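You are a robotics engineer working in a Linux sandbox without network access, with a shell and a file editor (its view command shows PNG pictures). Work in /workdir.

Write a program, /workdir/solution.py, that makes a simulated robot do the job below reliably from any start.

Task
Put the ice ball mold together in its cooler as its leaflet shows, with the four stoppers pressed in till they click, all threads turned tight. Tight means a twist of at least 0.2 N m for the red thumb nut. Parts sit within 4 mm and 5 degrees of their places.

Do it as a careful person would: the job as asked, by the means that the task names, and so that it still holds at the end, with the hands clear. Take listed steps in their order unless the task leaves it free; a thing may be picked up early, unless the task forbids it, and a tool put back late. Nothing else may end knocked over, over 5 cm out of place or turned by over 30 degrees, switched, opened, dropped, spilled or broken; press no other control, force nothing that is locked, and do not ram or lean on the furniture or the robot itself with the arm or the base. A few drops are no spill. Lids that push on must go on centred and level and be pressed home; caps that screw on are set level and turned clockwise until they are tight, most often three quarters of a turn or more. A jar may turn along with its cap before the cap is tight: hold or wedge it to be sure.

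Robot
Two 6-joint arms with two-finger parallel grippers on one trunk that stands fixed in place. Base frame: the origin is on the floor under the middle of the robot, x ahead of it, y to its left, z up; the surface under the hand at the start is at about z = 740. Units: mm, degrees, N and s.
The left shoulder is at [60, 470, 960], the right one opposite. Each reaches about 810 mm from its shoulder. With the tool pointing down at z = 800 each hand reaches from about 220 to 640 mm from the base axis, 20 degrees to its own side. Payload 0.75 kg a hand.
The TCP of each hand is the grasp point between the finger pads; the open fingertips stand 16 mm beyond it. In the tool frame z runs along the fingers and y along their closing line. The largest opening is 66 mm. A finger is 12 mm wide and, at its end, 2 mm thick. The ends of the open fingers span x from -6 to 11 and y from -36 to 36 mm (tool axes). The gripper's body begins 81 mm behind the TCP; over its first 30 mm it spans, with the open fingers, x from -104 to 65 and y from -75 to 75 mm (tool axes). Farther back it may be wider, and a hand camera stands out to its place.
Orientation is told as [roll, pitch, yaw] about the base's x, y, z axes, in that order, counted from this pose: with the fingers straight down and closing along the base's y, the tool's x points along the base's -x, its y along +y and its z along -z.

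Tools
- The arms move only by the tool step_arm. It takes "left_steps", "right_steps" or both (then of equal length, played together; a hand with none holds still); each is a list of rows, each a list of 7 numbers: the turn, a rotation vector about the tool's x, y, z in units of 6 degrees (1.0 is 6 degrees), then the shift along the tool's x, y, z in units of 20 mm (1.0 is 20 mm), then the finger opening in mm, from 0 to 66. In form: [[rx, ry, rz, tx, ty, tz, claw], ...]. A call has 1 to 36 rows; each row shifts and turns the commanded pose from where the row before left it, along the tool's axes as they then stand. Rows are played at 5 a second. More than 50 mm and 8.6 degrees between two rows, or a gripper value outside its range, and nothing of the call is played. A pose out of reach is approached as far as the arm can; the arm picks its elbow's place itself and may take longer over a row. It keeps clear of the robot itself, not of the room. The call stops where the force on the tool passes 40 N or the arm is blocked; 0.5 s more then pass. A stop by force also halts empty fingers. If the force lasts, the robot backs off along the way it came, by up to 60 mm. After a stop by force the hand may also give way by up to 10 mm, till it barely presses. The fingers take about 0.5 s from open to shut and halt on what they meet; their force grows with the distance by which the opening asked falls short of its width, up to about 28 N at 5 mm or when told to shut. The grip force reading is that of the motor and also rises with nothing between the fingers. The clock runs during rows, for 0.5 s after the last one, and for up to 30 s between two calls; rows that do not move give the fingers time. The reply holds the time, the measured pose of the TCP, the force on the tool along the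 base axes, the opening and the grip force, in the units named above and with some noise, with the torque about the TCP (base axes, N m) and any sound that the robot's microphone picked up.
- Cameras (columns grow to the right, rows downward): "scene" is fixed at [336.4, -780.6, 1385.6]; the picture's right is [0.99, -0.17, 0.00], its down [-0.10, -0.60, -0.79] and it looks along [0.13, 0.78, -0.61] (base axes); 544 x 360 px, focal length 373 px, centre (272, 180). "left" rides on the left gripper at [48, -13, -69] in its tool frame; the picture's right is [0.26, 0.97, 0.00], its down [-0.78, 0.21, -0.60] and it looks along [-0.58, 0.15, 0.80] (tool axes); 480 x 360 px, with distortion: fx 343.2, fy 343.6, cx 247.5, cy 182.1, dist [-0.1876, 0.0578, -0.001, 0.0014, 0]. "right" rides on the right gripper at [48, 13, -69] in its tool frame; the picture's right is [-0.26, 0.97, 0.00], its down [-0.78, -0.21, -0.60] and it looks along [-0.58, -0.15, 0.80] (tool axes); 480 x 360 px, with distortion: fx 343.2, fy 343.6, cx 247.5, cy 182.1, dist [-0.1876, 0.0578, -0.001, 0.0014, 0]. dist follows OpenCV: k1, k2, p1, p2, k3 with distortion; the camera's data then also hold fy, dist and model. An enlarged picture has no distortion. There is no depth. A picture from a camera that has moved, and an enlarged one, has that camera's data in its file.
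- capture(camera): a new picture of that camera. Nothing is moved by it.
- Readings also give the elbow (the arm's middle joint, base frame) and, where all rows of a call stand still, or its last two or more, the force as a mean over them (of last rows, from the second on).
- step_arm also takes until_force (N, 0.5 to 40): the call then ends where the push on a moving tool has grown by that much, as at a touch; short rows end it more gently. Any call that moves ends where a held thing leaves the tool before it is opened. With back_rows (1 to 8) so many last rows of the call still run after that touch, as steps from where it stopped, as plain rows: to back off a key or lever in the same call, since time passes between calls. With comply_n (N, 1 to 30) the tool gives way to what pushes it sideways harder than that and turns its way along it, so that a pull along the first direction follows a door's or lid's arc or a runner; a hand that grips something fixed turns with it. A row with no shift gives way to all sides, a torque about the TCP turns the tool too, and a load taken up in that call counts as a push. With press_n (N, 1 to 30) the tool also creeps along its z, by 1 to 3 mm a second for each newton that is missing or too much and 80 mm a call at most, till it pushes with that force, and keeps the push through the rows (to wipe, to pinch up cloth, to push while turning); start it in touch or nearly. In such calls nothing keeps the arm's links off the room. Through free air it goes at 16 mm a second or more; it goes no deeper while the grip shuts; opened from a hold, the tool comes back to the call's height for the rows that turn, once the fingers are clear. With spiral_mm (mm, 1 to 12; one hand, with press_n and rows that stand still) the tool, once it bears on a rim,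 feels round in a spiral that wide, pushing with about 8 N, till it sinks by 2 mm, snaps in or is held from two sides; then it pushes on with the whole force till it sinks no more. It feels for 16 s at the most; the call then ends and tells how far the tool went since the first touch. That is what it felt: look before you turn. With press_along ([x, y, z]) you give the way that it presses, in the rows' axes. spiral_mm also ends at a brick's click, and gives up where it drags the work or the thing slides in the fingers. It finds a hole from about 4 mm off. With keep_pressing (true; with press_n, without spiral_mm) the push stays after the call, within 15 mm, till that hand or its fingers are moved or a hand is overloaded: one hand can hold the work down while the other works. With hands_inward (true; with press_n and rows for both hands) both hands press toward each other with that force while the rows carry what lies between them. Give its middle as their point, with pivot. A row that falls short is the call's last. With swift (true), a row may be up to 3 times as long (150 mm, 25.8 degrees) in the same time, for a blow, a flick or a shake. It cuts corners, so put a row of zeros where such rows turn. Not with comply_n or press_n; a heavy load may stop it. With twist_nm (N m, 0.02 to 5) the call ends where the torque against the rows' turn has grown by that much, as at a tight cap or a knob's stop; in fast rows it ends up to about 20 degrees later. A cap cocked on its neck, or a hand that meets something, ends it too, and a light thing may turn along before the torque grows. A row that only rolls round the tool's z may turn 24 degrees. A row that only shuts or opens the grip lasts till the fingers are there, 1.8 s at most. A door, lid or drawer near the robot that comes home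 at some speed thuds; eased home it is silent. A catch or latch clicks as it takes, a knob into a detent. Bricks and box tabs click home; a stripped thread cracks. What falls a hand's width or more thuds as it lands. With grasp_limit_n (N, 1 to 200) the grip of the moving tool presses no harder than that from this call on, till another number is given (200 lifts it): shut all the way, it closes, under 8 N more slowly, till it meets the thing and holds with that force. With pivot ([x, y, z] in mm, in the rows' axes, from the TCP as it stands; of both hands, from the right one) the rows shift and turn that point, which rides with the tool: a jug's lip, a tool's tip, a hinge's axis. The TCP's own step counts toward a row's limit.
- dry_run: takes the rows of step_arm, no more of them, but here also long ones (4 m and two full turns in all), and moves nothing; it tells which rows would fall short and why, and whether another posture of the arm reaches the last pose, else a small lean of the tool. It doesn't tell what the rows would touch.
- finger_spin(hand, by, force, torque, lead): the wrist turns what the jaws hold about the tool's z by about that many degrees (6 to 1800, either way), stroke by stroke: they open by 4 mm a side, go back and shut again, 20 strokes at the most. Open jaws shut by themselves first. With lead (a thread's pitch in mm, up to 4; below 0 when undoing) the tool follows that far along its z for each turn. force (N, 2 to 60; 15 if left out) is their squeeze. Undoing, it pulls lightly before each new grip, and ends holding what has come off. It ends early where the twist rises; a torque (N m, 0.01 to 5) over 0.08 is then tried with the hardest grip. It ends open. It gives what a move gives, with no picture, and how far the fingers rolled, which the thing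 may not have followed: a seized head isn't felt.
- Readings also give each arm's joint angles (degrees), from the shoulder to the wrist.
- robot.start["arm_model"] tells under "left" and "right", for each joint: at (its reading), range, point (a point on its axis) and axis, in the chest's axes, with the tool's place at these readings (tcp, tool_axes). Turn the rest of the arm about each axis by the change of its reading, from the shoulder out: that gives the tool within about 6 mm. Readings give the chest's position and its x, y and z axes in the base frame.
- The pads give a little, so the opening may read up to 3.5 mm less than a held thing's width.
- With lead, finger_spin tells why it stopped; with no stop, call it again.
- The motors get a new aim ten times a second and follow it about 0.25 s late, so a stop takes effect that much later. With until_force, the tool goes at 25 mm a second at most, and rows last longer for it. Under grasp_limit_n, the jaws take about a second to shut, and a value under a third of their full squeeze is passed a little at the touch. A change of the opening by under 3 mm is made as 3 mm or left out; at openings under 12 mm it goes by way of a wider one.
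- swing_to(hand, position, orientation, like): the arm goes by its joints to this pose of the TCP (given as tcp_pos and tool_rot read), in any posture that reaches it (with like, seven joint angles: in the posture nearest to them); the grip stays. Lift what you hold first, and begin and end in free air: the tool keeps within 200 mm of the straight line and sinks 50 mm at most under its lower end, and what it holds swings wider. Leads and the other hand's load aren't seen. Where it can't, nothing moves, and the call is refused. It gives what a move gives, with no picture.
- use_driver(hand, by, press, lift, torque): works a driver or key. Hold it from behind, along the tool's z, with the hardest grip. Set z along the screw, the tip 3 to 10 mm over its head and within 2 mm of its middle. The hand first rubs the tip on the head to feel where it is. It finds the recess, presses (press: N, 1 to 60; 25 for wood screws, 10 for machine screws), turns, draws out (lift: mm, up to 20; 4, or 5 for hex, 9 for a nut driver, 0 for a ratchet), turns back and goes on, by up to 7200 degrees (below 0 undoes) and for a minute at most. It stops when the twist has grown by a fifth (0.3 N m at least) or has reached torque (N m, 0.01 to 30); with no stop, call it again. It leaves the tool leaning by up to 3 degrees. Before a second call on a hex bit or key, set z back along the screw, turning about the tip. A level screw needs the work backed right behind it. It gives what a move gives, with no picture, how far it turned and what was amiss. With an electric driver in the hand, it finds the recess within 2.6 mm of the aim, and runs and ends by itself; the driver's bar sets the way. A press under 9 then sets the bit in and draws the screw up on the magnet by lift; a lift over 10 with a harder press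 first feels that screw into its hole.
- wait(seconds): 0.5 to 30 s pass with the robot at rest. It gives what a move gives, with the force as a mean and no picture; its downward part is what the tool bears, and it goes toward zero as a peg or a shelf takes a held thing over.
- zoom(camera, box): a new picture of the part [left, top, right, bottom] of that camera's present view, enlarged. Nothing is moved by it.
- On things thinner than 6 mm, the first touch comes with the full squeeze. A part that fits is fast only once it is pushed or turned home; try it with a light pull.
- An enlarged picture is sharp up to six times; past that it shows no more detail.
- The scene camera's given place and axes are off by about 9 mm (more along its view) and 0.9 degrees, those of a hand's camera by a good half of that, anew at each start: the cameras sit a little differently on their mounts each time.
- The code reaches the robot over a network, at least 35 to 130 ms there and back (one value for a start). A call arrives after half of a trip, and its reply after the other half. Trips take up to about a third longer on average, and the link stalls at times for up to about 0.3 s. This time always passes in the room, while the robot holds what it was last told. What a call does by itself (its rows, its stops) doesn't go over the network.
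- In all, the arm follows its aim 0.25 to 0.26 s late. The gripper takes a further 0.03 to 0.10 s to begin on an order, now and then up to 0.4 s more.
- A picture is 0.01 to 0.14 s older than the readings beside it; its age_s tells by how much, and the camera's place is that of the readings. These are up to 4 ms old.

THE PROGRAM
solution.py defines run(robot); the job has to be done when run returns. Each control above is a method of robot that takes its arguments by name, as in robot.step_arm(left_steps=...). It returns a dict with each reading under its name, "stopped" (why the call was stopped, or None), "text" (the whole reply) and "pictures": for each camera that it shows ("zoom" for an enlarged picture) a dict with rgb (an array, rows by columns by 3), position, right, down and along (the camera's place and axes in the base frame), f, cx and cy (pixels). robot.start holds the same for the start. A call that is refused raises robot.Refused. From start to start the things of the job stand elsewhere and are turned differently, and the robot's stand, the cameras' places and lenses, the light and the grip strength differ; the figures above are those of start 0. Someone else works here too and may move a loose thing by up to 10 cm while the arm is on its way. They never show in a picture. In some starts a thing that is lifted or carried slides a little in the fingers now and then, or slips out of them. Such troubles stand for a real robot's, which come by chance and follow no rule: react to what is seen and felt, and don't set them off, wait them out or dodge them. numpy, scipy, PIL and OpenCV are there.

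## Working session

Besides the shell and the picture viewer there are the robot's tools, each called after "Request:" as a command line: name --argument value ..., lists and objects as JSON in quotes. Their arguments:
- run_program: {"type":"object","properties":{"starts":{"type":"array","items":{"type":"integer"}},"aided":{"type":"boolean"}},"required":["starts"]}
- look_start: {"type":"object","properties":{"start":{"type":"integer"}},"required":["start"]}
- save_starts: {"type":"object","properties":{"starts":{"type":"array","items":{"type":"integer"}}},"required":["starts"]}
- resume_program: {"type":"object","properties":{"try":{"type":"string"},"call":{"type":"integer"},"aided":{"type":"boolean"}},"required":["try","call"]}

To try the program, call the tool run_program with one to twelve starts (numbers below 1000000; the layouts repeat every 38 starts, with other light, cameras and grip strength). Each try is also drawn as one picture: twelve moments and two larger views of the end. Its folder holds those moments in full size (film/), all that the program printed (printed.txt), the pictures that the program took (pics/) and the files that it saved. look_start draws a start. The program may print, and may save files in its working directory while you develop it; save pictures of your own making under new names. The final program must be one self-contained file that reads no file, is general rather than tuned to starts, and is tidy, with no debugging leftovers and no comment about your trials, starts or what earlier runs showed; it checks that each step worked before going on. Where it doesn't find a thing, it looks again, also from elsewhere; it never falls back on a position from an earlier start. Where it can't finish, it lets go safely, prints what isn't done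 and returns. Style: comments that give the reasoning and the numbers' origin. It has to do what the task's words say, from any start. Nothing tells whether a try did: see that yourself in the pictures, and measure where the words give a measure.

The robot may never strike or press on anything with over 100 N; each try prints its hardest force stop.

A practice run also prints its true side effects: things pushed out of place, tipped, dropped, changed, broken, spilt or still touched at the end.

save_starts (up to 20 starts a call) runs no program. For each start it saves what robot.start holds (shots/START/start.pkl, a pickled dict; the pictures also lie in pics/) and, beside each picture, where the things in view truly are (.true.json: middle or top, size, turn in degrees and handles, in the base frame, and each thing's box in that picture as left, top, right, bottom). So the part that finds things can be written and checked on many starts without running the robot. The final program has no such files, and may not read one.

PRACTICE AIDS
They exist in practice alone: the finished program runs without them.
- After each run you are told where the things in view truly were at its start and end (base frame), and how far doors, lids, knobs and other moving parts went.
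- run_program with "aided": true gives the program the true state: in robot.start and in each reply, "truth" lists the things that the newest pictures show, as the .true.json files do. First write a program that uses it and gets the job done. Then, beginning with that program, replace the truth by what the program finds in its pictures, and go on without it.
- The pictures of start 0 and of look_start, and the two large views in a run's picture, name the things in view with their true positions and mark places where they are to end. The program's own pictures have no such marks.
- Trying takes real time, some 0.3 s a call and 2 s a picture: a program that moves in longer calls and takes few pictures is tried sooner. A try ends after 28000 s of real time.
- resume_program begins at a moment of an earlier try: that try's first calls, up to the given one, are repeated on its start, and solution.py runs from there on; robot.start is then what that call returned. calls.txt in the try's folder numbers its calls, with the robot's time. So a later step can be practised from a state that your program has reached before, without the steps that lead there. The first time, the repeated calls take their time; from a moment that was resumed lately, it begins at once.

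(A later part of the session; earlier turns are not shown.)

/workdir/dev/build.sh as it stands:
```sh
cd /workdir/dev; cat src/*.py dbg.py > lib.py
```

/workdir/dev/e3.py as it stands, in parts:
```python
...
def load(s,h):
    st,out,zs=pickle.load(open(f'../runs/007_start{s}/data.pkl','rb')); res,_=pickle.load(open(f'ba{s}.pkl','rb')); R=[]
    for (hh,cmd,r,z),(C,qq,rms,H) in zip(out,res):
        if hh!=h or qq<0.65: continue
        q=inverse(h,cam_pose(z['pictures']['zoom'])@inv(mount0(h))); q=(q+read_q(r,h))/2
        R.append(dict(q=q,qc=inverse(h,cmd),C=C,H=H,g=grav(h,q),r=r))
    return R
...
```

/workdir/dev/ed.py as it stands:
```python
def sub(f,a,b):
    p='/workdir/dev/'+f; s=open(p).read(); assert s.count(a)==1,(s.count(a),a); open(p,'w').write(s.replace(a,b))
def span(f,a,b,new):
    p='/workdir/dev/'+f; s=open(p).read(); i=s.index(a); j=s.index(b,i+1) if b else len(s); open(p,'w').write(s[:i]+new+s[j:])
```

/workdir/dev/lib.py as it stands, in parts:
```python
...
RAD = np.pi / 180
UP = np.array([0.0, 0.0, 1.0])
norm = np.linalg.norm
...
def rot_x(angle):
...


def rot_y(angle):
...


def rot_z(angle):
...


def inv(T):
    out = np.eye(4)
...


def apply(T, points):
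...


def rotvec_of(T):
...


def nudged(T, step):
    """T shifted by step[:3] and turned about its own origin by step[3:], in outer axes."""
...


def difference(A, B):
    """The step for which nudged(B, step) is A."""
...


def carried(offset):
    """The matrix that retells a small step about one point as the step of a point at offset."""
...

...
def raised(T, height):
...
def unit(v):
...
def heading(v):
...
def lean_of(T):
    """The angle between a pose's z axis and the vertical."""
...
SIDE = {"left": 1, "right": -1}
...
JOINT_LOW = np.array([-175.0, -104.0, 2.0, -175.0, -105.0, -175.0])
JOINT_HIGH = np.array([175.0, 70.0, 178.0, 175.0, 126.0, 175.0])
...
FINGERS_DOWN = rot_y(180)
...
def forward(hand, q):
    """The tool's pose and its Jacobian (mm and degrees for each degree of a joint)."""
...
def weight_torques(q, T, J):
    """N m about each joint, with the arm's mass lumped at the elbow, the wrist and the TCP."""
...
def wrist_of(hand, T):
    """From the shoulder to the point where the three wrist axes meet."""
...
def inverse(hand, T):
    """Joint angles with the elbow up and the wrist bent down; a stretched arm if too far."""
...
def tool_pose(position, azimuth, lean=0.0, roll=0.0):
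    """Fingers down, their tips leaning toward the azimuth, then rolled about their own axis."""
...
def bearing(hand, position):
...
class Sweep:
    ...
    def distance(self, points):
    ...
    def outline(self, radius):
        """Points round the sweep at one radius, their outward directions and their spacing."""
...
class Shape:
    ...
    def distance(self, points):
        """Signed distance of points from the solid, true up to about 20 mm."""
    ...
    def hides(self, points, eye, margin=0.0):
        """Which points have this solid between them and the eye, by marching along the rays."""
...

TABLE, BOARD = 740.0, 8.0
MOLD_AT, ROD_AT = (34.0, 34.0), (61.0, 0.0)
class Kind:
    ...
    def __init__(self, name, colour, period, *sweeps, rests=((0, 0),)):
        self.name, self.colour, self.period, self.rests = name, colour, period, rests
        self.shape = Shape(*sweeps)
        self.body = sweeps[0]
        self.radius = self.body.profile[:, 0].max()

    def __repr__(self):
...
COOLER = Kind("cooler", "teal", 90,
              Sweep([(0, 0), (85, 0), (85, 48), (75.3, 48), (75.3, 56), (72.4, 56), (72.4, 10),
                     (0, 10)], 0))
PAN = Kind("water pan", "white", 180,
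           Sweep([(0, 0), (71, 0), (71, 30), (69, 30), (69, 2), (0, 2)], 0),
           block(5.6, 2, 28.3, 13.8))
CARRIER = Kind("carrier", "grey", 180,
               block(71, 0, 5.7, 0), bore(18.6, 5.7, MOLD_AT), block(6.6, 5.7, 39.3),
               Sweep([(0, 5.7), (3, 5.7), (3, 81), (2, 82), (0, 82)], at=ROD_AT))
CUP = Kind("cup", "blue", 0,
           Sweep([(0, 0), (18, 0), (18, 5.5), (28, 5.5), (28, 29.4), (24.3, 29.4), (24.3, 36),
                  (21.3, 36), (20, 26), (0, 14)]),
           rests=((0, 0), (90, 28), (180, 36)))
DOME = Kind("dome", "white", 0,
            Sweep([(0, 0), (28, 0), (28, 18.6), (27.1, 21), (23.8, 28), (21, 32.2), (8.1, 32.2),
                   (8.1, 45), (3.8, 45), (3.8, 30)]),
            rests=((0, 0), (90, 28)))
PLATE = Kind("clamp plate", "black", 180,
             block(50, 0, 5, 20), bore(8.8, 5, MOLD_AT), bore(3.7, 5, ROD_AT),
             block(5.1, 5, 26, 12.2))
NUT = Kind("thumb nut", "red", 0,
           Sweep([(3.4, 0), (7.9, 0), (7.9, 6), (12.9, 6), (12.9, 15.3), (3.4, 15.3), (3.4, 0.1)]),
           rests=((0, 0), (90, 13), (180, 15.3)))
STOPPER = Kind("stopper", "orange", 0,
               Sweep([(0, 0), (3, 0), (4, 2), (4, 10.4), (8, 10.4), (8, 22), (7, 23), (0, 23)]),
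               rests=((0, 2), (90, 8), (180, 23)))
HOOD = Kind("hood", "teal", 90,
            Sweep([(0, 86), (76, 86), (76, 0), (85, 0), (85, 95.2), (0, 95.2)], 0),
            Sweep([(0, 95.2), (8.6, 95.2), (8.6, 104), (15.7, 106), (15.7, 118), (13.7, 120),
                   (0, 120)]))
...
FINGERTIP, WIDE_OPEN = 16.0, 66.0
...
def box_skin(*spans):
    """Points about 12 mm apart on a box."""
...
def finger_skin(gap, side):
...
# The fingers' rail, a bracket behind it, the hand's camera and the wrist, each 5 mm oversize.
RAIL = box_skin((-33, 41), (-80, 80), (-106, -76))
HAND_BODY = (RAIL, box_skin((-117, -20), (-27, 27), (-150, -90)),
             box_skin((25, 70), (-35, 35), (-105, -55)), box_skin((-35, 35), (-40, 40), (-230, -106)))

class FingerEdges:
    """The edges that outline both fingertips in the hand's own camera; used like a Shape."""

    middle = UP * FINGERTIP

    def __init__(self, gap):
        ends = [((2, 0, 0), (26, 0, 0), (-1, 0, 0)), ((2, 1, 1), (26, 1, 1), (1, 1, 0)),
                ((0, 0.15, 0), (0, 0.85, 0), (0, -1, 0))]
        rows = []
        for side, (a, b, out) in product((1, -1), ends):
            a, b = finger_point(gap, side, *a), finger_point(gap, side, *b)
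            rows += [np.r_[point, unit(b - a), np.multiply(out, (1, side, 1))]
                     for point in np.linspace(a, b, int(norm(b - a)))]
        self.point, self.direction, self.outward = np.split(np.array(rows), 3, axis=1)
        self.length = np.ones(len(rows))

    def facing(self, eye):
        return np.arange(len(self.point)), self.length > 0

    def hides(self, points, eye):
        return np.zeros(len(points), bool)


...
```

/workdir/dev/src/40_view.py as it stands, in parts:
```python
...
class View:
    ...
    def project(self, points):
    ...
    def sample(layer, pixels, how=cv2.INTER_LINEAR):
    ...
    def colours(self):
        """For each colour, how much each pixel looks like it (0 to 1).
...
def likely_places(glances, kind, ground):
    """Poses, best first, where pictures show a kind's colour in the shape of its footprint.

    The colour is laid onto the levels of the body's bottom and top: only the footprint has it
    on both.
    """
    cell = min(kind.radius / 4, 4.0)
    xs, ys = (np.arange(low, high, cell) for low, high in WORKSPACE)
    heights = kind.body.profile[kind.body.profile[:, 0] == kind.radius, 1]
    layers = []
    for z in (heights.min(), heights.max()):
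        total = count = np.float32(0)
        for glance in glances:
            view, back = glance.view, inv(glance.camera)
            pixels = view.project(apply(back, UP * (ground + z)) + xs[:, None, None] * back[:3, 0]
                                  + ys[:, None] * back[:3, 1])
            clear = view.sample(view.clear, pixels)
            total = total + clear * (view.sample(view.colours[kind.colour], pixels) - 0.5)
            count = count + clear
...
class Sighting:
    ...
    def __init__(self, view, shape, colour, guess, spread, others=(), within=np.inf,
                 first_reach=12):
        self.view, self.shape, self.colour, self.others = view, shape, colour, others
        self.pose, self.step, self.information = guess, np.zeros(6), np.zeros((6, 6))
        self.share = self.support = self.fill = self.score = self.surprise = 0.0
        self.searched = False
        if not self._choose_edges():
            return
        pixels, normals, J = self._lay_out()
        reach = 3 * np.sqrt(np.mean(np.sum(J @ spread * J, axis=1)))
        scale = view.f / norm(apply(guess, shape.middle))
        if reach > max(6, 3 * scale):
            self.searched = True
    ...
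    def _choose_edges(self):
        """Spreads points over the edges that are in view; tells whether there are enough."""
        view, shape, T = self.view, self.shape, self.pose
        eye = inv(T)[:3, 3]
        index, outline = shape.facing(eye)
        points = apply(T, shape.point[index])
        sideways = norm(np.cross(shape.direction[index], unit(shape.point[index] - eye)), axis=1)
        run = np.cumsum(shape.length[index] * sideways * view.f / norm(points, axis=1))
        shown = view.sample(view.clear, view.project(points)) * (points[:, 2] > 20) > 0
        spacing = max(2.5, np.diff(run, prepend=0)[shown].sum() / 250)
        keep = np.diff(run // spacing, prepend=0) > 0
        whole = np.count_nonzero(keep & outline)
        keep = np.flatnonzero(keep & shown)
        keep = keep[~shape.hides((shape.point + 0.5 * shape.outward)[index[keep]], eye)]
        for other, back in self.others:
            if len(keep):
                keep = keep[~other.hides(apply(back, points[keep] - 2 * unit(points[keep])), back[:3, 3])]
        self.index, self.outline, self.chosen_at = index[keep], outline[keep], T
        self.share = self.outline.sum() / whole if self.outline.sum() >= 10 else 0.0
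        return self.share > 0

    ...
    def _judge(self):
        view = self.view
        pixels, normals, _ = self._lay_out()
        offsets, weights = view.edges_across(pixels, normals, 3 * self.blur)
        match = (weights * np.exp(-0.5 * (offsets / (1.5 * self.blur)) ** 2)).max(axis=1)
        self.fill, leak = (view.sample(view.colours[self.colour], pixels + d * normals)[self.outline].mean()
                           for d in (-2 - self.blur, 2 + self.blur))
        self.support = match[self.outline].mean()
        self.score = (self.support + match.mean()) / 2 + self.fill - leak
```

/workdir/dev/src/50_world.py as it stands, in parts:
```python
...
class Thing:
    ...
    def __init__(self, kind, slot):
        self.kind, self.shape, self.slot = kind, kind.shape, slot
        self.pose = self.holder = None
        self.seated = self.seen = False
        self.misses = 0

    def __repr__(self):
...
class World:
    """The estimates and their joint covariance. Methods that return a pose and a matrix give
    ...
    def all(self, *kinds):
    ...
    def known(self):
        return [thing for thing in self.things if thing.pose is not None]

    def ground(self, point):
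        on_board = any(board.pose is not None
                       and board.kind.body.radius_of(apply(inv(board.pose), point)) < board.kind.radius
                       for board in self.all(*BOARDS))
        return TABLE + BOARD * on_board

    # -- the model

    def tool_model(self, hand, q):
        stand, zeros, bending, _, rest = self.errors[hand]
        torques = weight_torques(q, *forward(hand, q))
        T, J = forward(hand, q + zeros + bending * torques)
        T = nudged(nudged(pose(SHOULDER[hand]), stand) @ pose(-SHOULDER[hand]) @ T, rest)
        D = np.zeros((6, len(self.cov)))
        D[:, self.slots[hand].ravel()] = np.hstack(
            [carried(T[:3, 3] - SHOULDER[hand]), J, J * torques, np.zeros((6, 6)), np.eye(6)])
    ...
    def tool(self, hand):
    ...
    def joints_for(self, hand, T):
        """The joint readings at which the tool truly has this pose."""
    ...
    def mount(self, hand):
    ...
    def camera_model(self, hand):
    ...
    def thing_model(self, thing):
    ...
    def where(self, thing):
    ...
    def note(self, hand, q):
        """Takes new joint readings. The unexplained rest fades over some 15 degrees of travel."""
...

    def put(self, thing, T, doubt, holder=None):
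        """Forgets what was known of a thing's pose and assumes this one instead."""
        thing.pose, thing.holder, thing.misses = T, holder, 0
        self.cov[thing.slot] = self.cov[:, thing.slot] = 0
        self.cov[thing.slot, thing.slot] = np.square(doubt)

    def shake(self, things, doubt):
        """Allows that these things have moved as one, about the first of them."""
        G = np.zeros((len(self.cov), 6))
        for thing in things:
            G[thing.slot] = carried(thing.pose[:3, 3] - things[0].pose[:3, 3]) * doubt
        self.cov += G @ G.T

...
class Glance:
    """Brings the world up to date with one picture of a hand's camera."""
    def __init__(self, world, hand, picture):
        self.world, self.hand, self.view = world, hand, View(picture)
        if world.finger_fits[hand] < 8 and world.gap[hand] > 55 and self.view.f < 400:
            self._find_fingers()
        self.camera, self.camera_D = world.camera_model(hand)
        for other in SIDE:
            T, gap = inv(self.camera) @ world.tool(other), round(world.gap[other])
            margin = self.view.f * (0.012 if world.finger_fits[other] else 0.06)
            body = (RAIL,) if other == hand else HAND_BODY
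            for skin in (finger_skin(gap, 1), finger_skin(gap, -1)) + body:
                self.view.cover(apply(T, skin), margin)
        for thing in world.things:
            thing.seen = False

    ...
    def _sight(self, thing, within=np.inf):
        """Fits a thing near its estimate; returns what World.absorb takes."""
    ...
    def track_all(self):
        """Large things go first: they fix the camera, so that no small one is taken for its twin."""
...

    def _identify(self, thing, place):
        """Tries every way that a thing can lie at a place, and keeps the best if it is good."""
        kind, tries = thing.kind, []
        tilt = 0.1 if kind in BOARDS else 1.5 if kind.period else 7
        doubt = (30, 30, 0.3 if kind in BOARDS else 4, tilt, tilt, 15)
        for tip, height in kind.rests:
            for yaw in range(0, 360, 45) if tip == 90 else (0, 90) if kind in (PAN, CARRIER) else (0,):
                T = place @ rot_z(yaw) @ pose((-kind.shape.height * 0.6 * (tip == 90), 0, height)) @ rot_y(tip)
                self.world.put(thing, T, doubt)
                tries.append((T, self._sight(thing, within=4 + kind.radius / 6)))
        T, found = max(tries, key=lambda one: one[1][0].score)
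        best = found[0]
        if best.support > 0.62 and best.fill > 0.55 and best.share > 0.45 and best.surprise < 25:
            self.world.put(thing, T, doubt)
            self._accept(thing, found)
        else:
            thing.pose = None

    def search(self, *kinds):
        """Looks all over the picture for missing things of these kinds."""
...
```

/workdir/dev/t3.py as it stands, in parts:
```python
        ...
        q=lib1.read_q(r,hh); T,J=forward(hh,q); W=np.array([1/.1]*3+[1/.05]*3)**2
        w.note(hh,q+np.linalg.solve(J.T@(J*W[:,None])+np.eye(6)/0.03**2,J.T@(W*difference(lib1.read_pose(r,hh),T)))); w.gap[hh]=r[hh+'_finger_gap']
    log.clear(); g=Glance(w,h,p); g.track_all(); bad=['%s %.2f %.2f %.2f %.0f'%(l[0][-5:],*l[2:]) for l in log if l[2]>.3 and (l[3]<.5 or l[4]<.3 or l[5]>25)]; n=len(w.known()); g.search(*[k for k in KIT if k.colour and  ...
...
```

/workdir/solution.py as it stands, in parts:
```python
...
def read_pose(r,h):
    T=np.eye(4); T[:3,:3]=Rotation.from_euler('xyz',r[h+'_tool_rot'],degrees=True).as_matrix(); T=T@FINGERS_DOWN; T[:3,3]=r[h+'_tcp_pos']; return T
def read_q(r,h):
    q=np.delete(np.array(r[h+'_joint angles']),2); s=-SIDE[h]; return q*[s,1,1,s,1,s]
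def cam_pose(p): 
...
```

```bash
cd /workdir/dev; python - <<'E'
from ed import *
f='src/40_view.py'
span(f,"        spacing = max(2.5,","        for other, back in self.others:",'''        spacing = max(2.5, np.diff(run, prepend=0)[shown].sum() / 250, run[-1] / 800)
        keep = np.flatnonzero(np.diff(run // spacing, prepend=0))
        keep = keep[~shape.hides(shape.point[index[keep]] + 0.5 * shape.outward[index[keep]], eye)]
        whole = outline[keep].sum()
        keep = keep[shown[keep]]
''')
sub(f,"self.index, self.outline, self.chosen_at = index[keep], outline[keep], T","self.index, self.outline, self.spacing, self.chosen_at = index[keep], outline[keep], spacing, T")
sub(f,"self.fill = self.score = self.surprise","self.fill = self.surprise")
span(f,"        match = (weights *",None,'''        self.match = (weights * np.exp(-0.5 * (offsets / (1.5 * self.blur)) ** 2)).max(axis=1)
        self.support = self.match[self.outline].mean()
        inside = (pixels - (2 + self.blur) * normals)[self.outline]
        self.fill = view.sample(view.colours[self.colour], inside).mean()

    def merit(self):
        """How much edge and colour this pose explains, to compare it with others of the same solid."""
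        if not self.share:
            return -np.inf
        view = self.view
        corners = view.project(apply(self.pose, self.shape.point[::7]))
        low, high = corners.min(axis=0), corners.max(axis=0)
        pixels = low + (high - low) * (np.mgrid[:24, :24].reshape(2, -1).T + 0.5) / 24
        far = 2000 * np.column_stack([(pixels - view.centre) / view.f, np.ones(len(pixels))])
        back = inv(self.pose)
        pixels = pixels[self.shape.hides(apply(back, far), back[:3, 3])]
        area = np.sum((2 * view.sample(view.colours[self.colour], pixels) - 1)
                      * view.sample(view.clear, pixels)) * np.prod(high - low) / 24 ** 2
        return np.sum(self.match - 0.4) * self.spacing + 8 * np.sqrt(max(area, 0))


''')
f='src/50_world.py'
span(f,"    def put(self","    def shake",'''    def put(self, thing, T, doubt, holder=None, on=None):
        """Forgets what was known of a thing's pose and assumes this one instead.

        `doubt` holds its standard deviations, counted from the thing it is `on`, if any.
        """
        thing.pose, thing.holder, thing.misses = T, holder, 0
        G = carried(T[:3, 3] - on.pose[:3, 3]) @ self.thing_model(on)[1] if on else 0 * self.cov[:6]
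        self.cov[thing.slot] = G @ self.cov
        self.cov[:, thing.slot] = self.cov @ G.T
        self.cov[thing.slot, thing.slot] += np.square(doubt)

''')
sub(f,"        self.seated = self.seen = False\n","        self.seated = self.seen = False\n        self.may_have_tipped = kind in (STOPPER, NUT)\n")
span(f,"    def _identify","        best = found[0]",'''    def _identify(self, thing, place):
        """Tries every way that a thing can lie at a place, and keeps the best if it is good."""
        kind, tries = thing.kind, []
        tilt = 1.5 if kind.period else 7
        doubt = (30, 30, 4, tilt, tilt, 15)
        eye, bulk = self.camera[:3, 3], UP * np.mean(kind.levels)
        ray = apply(place, bulk) - eye
        for tip, height in kind.rests if thing.may_have_tipped else kind.rests[:1]:
            for yaw in range(0, 360, 30) if tip == 90 else (0, 90) if kind in (PAN, CARRIER) else (0,):
                T = raised(place, height) @ rot_z(yaw) @ rot_y(tip)
                centre = apply(T, bulk)
                T[:3, 3] += eye + ray * (centre - eye)[2] / ray[2] - centre
                self.world.put(thing, T, doubt)
                tries.append((T, self._sight(thing, within=3 + kind.radius / 6)))
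        T, found = max(tries, key=lambda one: one[1][0].merit())
''')
sub('src/35_kinds.py',"        self.radius = self.body.profile[:, 0].max()\n","        radii, heights = self.body.profile.T\n        self.radius = radii.max()\n        self.levels = heights[radii == self.radius]\n")
sub('src/40_view.py',"    heights = kind.body.profile[kind.body.profile[:, 0] == kind.radius, 1]\n","")
sub('src/40_view.py',"(heights.min(), heights.max())","kind.levels")
span('src/35_kinds.py',"RAIL = box_skin","class FingerEdges",'''HAND_BODY = (box_skin((-33, 41), (-80, 80), (-106, -76)), box_skin((-117, -20), (-27, 27), (-150, -90)),
             box_skin((25, 70), (-35, 35), (-105, -55)), box_skin((-35, 35), (-40, 40), (-230, -106)))


''')
sub(f,"body = (RAIL,) if","body = () if")
E
cat > src/60_arm.py <<'E'
# ----------------------------------------------------------------------------
# Moving. Poses are true ones; the world's model turns them into joint readings.
# ----------------------------------------------------------------------------

# The soft joints sag by so many degrees for each N m of weight, and friction holds them until
# the aim leads by a dead band that grows with the weight.
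SAG = np.array([0, 0.16, 0.12, 0.3, 0.3, 0])
DEAD_BAND = np.array([0.22, 0.2, 0.15, 0.1, 0.12, 0.2])
DEAD_BAND_PER_NM = 0.08

# From the shoulder to the wrist, with the elbow still bent by about 20 degrees.
LONGEST_REACH = 597.0


class Setback(Exception):
    """A step went wrong in a way that a new look and another attempt may mend."""


def read_joints(reply, hand):
    """Joint angles finer than their 0.1 degree readings, by weighing in the TCP's reading."""
    s = -SIDE[hand]
    q = np.delete(reply[hand + "_joint angles"], 2) * (s, 1, 1, s, 1, s)
    turn = Rotation.from_euler("xyz", reply[hand + "_tool_rot"], degrees=True).as_rotvec() / RAD
    T, J = forward(hand, q)
    miss = difference(pose(reply[hand + "_tcp_pos"], turn) @ FINGERS_DOWN, T)
    weighted = J.T / np.repeat([0.1, 0.05], 3) ** 2
    return q + np.linalg.solve(weighted @ J + np.eye(6) / 0.03 ** 2, weighted @ miss)


def between(A, B, stride):
    """Poses on the straight way from A (left out) to B, at most `stride` mm or 6 degrees apart."""
    step = difference(B, A)
    count = int(max(norm(step[:3]) / stride, norm(step[3:]) / 6)) + 1
    return [nudged(A, step * (k + 1) / count) for k in range(count)]


class Arm:
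    """One arm with its gripper and camera."""

    def __init__(self, robot, world, hand):
        self.robot, self.world, self.hand = robot, world, hand
        self.lens = {key: robot.start["pictures"][hand][key] for key in ("f", "cx", "cy", "dist")}
        self.opening, self.bias, self.load = WIDE_OPEN, np.zeros(6), None
        self._read(robot.start)
        self._guess_aim()

    @property
    def pose(self):
        return self.world.tool(self.hand)

    @property
    def joints(self):
        return self.world.joints[self.hand]

    @property
    def gap(self):
        return self.world.gap[self.hand]

    # -- talking to the robot

    def _read(self, reply):
        self.reply = reply
        for hand in SIDE:
            self.world.note(hand, read_joints(reply, hand))
            self.world.gap[hand] = reply[hand + "_finger_gap"]

    def _aim_for(self, q, motion=0.0):
        """The pose to command so that the joints come to rest at q, moving that way."""
        torques = weight_torques(q, *forward(self.hand, q))
        friction = (DEAD_BAND + DEAD_BAND_PER_NM * abs(torques)) * np.tanh(motion / 0.1)
        return forward(self.hand, q - SAG * torques + friction + self.bias)[0]

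    def _guess_aim(self):
        """Rows count from the commanded pose, which isn't told after the robot has changed it."""
        self.aim, self.aim_known = self._aim_for(self.joints), False

    def _fix_aim(self):
        """Only swing_to sets the commanded pose outright. For use in free air."""
        self.bias[:] = 0
        aim = self._aim_for(self.joints)
        turn = Rotation.from_matrix((aim @ inv(FINGERS_DOWN))[:3, :3]).as_euler("xyz", degrees=True)
        try:
            self._read(self.robot.swing_to(hand=self.hand, position=aim[:3, 3].tolist(),
                                           orientation=turn.tolist(),
                                           like=list(self.reply[self.hand + "_joint angles"])))
            self.aim, self.aim_known = aim, not self.reply["stopped"]
        except self.robot.Refused:
            pass

    def play(self, path, rest=0, **options):
        """Moves through a list of joint readings, then holds still for `rest` rows."""
        rows = []
        for before, q in zip([self.joints] + path, path):
            aim = self._aim_for(q, q - before)
            step = difference(aim, self.aim)
            for T in [aim] if norm(step[:3]) < 48 and norm(step[3:]) < 8.4 else between(self.aim, aim, 40):
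                row = inv(self.aim) @ T
                rows.append(np.r_[rotvec_of(row) / 6, row[:3, 3] / 20, self.opening].tolist())
                self.aim = T
        rows += [[0, 0, 0, 0, 0, 0, self.opening]] * rest
        for first in range(0, len(rows), 36):
            self._read(self.robot.step_arm(**{self.hand + "_steps": rows[first:first + 36]}, **options))
            if self.reply["stopped"]:
                self._guess_aim()
                raise Setback(f"the {self.hand} arm stopped: {self.reply['stopped']}")

    def grip(self, opening):
        self.opening = float(opening)
        self.play([], rest=3)

    def look(self, at=None, width=None):
        """Takes a picture, enlarged to about `width` mm round a point if given, and uses it."""
        size = np.array([480.0, 360.0])
        low, part = np.zeros(2), 1.0
        if at is not None:
            point = apply(inv(self.world.camera_model(self.hand)[0]), at)
            ray = np.clip(point[:2] / max(point[2], 1), -1, 1)
            k1, k2 = self.lens["dist"][:2]
            pixel = (self.lens["f"] * ray * (1 + k1 * (ray @ ray) + k2 * (ray @ ray) ** 2)
                     + (self.lens["cx"], self.lens["cy"]))
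            part = np.clip(self.lens["f"] * width / norm(point) / size[1], 1 / 6, 1)
            low = np.clip(pixel - part * size / 2, 0, (1 - part) * size)
        reply = self.robot.zoom(camera=self.hand, box=np.r_[low, low + part * size].round(1).tolist())
        glance = Glance(self.world, self.hand, reply["pictures"]["zoom"])
        glance.track_all()
        return glance

    # -- what the arm can do

    def stretch(self, T):
        """The distance from the shoulder to the wrist at a tool pose."""
        return norm(wrist_of(self.hand, T) - self.world.errors[self.hand][0, :3])

    def strain(self, T):
        """A cost that is small well inside the joints' ranges, and infinite outside."""
        stretch = self.stretch(T)
        if stretch > LONGEST_REACH:
            return np.inf
        q = inverse(self.hand, T) - self.world.errors[self.hand][1]
        # With the wrist nearly straight, its two roll joints would whirl.
        if (q < JOINT_LOW + 5).any() or (q > JOINT_HIGH - 5).any() or q[4] < 15 or abs(q[3]) > 85:
            return np.inf
        return (max(stretch - 560, 0) ** 2 / 25 ** 2 + (q[3] / 45) ** 2
                + max(35 - q[4], 0) ** 2 / 12 ** 2 + max(abs(q[5]) - 150, 0) ** 2 / 15 ** 2)

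    def pulled_in(self, T):
        """The pose, drawn level toward the shoulder as far as it takes to reach it."""
        inward = pose(-3 * unit(wrist_of(self.hand, T) * (1, 1, 0)))
        for _ in range(100):
            if self.stretch(T) <= LONGEST_REACH:
                break
            T = inward @ T
        return T

    def room(self, T, gap=None, apart_from=()):
        """The clearance of the hand and its load at a tool pose, up to 20 mm."""
        gap = round(self.gap if gap is None else gap)
        skins = [finger_skin(gap, 1), finger_skin(gap, -1), *HAND_BODY]
        if self.load and self.load not in apart_from:
            skins.append(apply(self.load.pose, self.load.shape.point[::7]))
        return self.world.room(apply(T, np.vstack(skins)), self.hand, (self.load, *apart_from))

    # -- going places

    def glide(self, T, stride=8.0, rest=1):
        """Goes straight to a pose, `stride` mm to the row."""
        self.play([self.world.joints_for(self.hand, U) for U in between(self.pose, T, stride)], rest)

    def learn(self, T):
        """Takes what is missing to this pose for lasting: all of a large miss, less of a small one."""
        miss = self.world.joints_for(self.hand, T) - self.joints
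        self.bias = np.clip(self.bias + 0.8 * miss - 0.45 * np.clip(miss, -0.3, 0.3), -4, 4)

    def settle(self, T, within=0.6, point=(0, 0, FINGERTIP), tries=8):
        """Corrects until a point of the tool is that near its place sideways.

        Each move scatters by about half a millimetre, so the last tenths take a few tries.
        """
        for k in range(tries):
            miss = apply(self.pose, point) - apply(T, point)
            turn = norm(difference(self.pose, T)[3:])
            if max(norm(miss[:2]), abs(miss[2]) / 2.5, turn) < within * (1 + k / tries):
                break
            self.learn(T)
            self.glide(T, rest=0)
        if norm(difference(self.pose, T)) > 4 + within:
            raise Setback(f"the {self.hand} hand doesn't get to its place")

    def _way(self, start, goal, height):
        """Joint readings that lead up to a height, across by the joints, and down to the goal."""
        up, down = ([self.world.joints_for(self.hand, self.pulled_in(U))
                     for U in [T] + between(T, raised(T, max(height - T[2, 3], 0)), 18)]
                    for T in (start, goal))
        swing = down[-1] - up[-1]
        speeds = np.abs([forward(self.hand, q)[1] @ swing for q in (up[-1], down[-1])]).max(axis=0)
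        count = int(max(norm(speeds[:3]) / 26, norm(speeds[3:]) / 7)) + 1
        return up[1:] + [up[-1] + swing * k / count for k in range(1, count)] + down[::-1]

    def travel(self, goal):
        """Goes to a pose by the lowest way that is clear, so that nothing could fall far."""
        start = self.pose
        ends = [(T[:3, 3], self.room(T)) for T in (start, goal)]
        best = (-np.inf, None)
        for rise in (0, 15, 30, 50, 75, 100, 130, 165, 200, 250):
            path = self._way(start, goal, min(start[2, 3], goal[2, 3]) + rise)
            spare = np.inf
            for q in path:
                T = self.world.tool_model(self.hand, q)[0]
                needed = min([14] + [room - 1 + 0.1 * norm(T[:2, 3] - end[:2]) for end, room in ends])
                spare = min(spare, self.room(T) - needed)
                if spare < best[0]:
                    break
            best = max(best, (spare, path), key=lambda one: one[0])
            if spare >= 0:
                break
        if best[0] < -9:
            raise Setback(f"the {self.hand} arm finds no clear way")
        if not self.aim_known and ends[0][1] > 12:
            self._fix_aim()
        self.play(best[1], rest=2)
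        if not self.aim_known and ends[1][1] > 12:
            self._fix_aim()

    def park(self):
        """Waits out of the other arm's way, high over its own end of the table."""
        T = tool_pose((330, 480 * SIDE[self.hand], TABLE + 280), 0)
        if norm(self.pose[:3, 3] - T[:3, 3]) > 60:
            self.travel(T)

    def viewpoints(self, target, distance, slant=20, roll=None):
        """Poses, best first, that show a point above the fingers, `slant` degrees from overhead."""
        roll = self.joints[5] if roll is None else roll
        ahead = self.world.mount(self.hand) @ rot_x(14)
        options = []
        for lean, turn in product(range(-30, 51, 10), range(-160, 161, 20)):
            T = tool_pose((0, 0, 0), bearing(self.hand, target), lean, turn)
            T[:3, 3] = target - apply(T @ ahead, UP * distance)
            cost = (self.strain(T) + ((180 - lean_of(T @ ahead) - slant) / 12) ** 2
                    + ((turn - roll) / 60) ** 2)
            options.append((cost, T))
        for cost, T in sorted(options, key=lambda one: one[0]):
            if cost < np.inf and self.room(T) > 18:
                yield T

    def view(self, target, distance, slant=20, roll=None):
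        """Brings the camera to bear on a point; tells whether it could."""
        T = next(self.viewpoints(np.asarray(target, float), distance, slant, roll), None)
        if T is not None:
            self.travel(T)
        return T is not None


E
python - <<'E'
from ed import *
sub('src/50_world.py',"    # -- the model\n",'''    def room(self, points, hand, apart_from):
        """How near some points of one hand come to anything else, up to 20 mm."""
        # Until the tallest part is found, it could be anywhere.
        floor = TABLE if self.all(HOOD)[0].pose is not None else TABLE + BOARD + HOOD.shape.height + 10
        nearest = min(20, points[:, 2].min() - floor, points[:, 0].min() - TRUNK_FRONT)
        low, high = points.min(axis=0), points.max(axis=0)
        for thing in self.known():
            T = self.where(thing)
            middle = apply(T, thing.shape.middle)
            if thing not in apart_from and norm(middle - np.clip(middle, low, high)) < thing.shape.reach + nearest:
                near = points[np.square(points - middle).sum(axis=1) < (thing.shape.reach + 20) ** 2]
                nearest = thing.shape.distance(apply(inv(T), near)).min(initial=nearest)
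        other = self.tool("left" if hand == "right" else "right")
        if norm(other[:3, 3] - np.clip(other[:3, 3], low, high)) < 280:
            local = apply(inv(other), points[::3])
            for skin in (finger_skin(WIDE_OPEN, 1), finger_skin(WIDE_OPEN, -1), *HAND_BODY):
                apart = norm(local - np.clip(local, skin.min(axis=0), skin.max(axis=0)), axis=1)
                nearest = min(nearest, apart.min() - 30)
        return nearest

    # -- the model
''')
sub('src/35_kinds.py',"TABLE, BOARD = 740.0, 8.0","TABLE, BOARD, TRUNK_FRONT = 740.0, 8.0, 130.0")
E
cat > src/70_survey.py <<'E'
# ----------------------------------------------------------------------------
# Finding things.
# ----------------------------------------------------------------------------

PARTS = (COOLER, HOOD, PAN, CARRIER, PLATE, CUP, DOME, NUT, STOPPER)

# Points of the table, with y counted toward the arm's own side, and the hand's roll for each.
# The rolls differ widely because that tells the joints' errors from the camera's.
FIRST_VIEWS = (((480, 330), 0), ((480, 100), -70), ((420, 300), -150), ((560, 300), -60),
               ((500, -60), 0), ((440, 130), 80), ((460, 400), 150), ((600, 200), 40))


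class Survey:
    """Looks over the table with the hands' cameras."""

    def __init__(self, world, arms):
        self.world, self.arms = world, arms

    def other(self, arm):
        return next(one for one in self.arms if one is not arm)

    def first_look(self):
        world, glances = self.world, []
        for arm in sorted(self.arms, key=lambda one: -SIDE[one.hand] * one.pose[1, 3]):
            arm.park()
        for arm in self.arms:
            for (x, y), roll in FIRST_VIEWS:
                s = SIDE[arm.hand]
                if arm.view((x, s * y, TABLE), 380, roll=s * roll):
                    glances.append(arm.look())
                    glances[-1].search(*PARTS)
            arm.park()
        self.glances = glances


E
cat > shim.py <<'E'

# ---- dev shim
import json, traceback
cv2.setNumThreads(1)
class Rec:
    def __init__(s,robot): s.r=robot; s.start=robot.start; s.Refused=robot.Refused; s.n=0; s.log=[]; s.t=0; s.truth=robot.start.get('truth')
    def __getattr__(s,name):
        if name.startswith('__'): raise AttributeError(name)
        def f(**kw):
            s.n+=1; r=getattr(s.r,name)(**kw); s.t=r.get('t',s.t); s.last=r; s.truth=r.get('truth') or s.truth
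            s.log.append((name,kw,{k:v for k,v in r.items() if k!='pictures'}))
            extra={k:v for k,v in r.items() if v and not k.startswith(('left','right','chest')) and k not in('t','text','pictures','truth')}
            if extra and name!='zoom': say('  [%s]'%name,extra)
            return r
        return f
REC=None; LOG=None
def say(*a):
    global LOG
    if REC is None: return print(*a)
    LOG=LOG or open('log.txt','w'); print('%4d %4.0f'%(REC.n,REC.t),*a,file=LOG,flush=True)
_look=Arm.look; _sight0=Glance._sight
def _sg(self,t,within=np.inf):
    f=_sight0(self,t,within); s=f[0]
    if within==np.inf and s.share>.3 and (s.support<.5 or s.fill<.3 or s.surprise>25): say('    miss %s share %.2f sup %.2f fill %.2f sur %.0f'%(t,s.share,s.support,s.fill,s.surprise))
    return f
Glance._sight=_sg
def look(self,*a,**k):
    w=self.world; c=w.cov; before=pickle.dumps(w)
    g=_look(self,*a,**k); p=REC.last['pictures']['zoom']; os.makedirs('g',exist_ok=True); g.n=REC.n
    pickle.dump((before,self.hand,{k:(cv2.imencode('.png',v)[1] if k=='rgb' else v) for k,v in p.items()}),open('g/%04d.pkl'%REC.n,'wb'))
    return g
Arm.look=look
Arm.__getstate__=lambda s:{k:v for k,v in s.__dict__.items() if k!='robot'}
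def dump(w):
    for t in w.known(): T=w.where(t); say('   ',t,T[:3,3],round(heading(T[:,0]),1),round(lean_of(T),1))
E
cat > x2.py <<'E'
def run(robot):
    global REC
    REC=Rec(robot); w=World(); arms=[Arm(REC,w,h) for h in ('right','left')]; s=Survey(w,arms)
    s.first_look(); dump(w)
    a=arms[1]
    for t in w.all(STOPPER,NUT):
        if t.pose is not None:
            c=apply(t.pose,t.shape.middle)
            if a.view(c,200,roll=0): a.look(c,70)
    print('missing',[t for t in w.all(*PARTS) if t.pose is None],w.finger_fits,'cpu',time.process_time())
E
sh build.sh; cat lib.py shim.py x2.py > ../solution.py; cat > mock.py <<'E'
# kinematics-only stand-in, to catch crashes before a real run
import sys; sys.path.insert(0,'/workdir'); import solution as S, numpy as np, pickle, os
class M:
    class Refused(Exception): pass
    def __init__(s,n):
        s.start=pickle.load(open(f'/workdir/shots/{n}/start.pkl','rb')); s.T={h:S.forward(h,S.read_joints(s.start,h))[0] for h in S.SIDE}; s.g=dict.fromkeys(S.SIDE,66); s.t=0
    def rep(s):
        r={'stopped':None,'t':s.t,'text':''}
        for h in S.SIDE:
            q=S.inverse(h,s.T[h]); k=-S.SIDE[h]
            r.update({h+'_joint angles':list(np.insert(q*(k,1,1,k,1,k),2,0)),h+'_tcp_pos':s.T[h][:3,3],h+'_finger_gap':s.g[h],h+'_tool_rot':S.Rotation.from_matrix((s.T[h]@S.inv(S.FINGERS_DOWN))[:3,:3]).as_euler('xyz',degrees=True)})
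        return r
    def step_arm(s,**kw):
        for h in S.SIDE:
            for r in kw.get(h+'_steps',[]):
                r=np.array(r); assert S.norm(r[:3])*6<8.6 and S.norm(r[3:6])*20<50; s.T[h]=s.T[h]@S.pose(r[3:6]*20,r[:3]*6); s.g[h]=r[6]; s.t+=.2
        s.t+=.6; return s.rep()
    def swing_to(s,**kw): return s.rep()
    def zoom(s,camera,box):
        print(round(s.t),camera,s.T[camera][:3,3],S.inverse(camera,s.T[camera])); return {'pictures':{'zoom':dict(rgb=np.zeros((360,480,3),np.uint8),f=295,cx=240,cy=180)}}
os.makedirs('/tmp/mock',exist_ok=True); os.chdir('/tmp/mock'); S.run(M(int(sys.argv[1])))
E
python mock.py 1
```

```text
Traceback (most recent call last):
  File "/workdir/dev/mock.py", line 21, in <module>
    os.makedirs('/tmp/mock',exist_ok=True); os.chdir('/tmp/mock'); S.run(M(int(sys.argv[1])))
                                                                   ~~~~~^^^^^^^^^^^^^^^^^^^^^
  File "/workdir/solution.py", line 1318, in run
    s.first_look(); dump(w)
    ~~~~~~~~~~~~^^
  File "/workdir/solution.py", line 1259, in first_look
    arm.park()
    ~~~~~~~~^^
  File "/workdir/solution.py", line 1210, in park
    self.travel(T)
    ~~~~~~~~~~~^^^
  File "/workdir/solution.py", line 1201, in travel
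    self._fix_aim()
    ~~~~~~~~~~~~~^^
  File "/workdir/solution.py", line 1065, in _fix_aim
    self._read(self.robot.swing_to(hand=self.hand, position=aim[:3, 3].tolist(),
               ~~~~~~~~~~~~~~~~~~~^^^^^^^^^^^^^^^^^^^^^^^^^^^^^^^^^^^^^^^^^^^^^^
  File "/workdir/solution.py", line 1291, in f
    extra={k:v for k,v in r.items() if v and not k.startswith(('left','right','chest')) and k not in('t','text','pictures','truth')}
                                       ^
ValueError: The truth value of an array with more than one element is ambiguous. Use a.any() or a.all()
```

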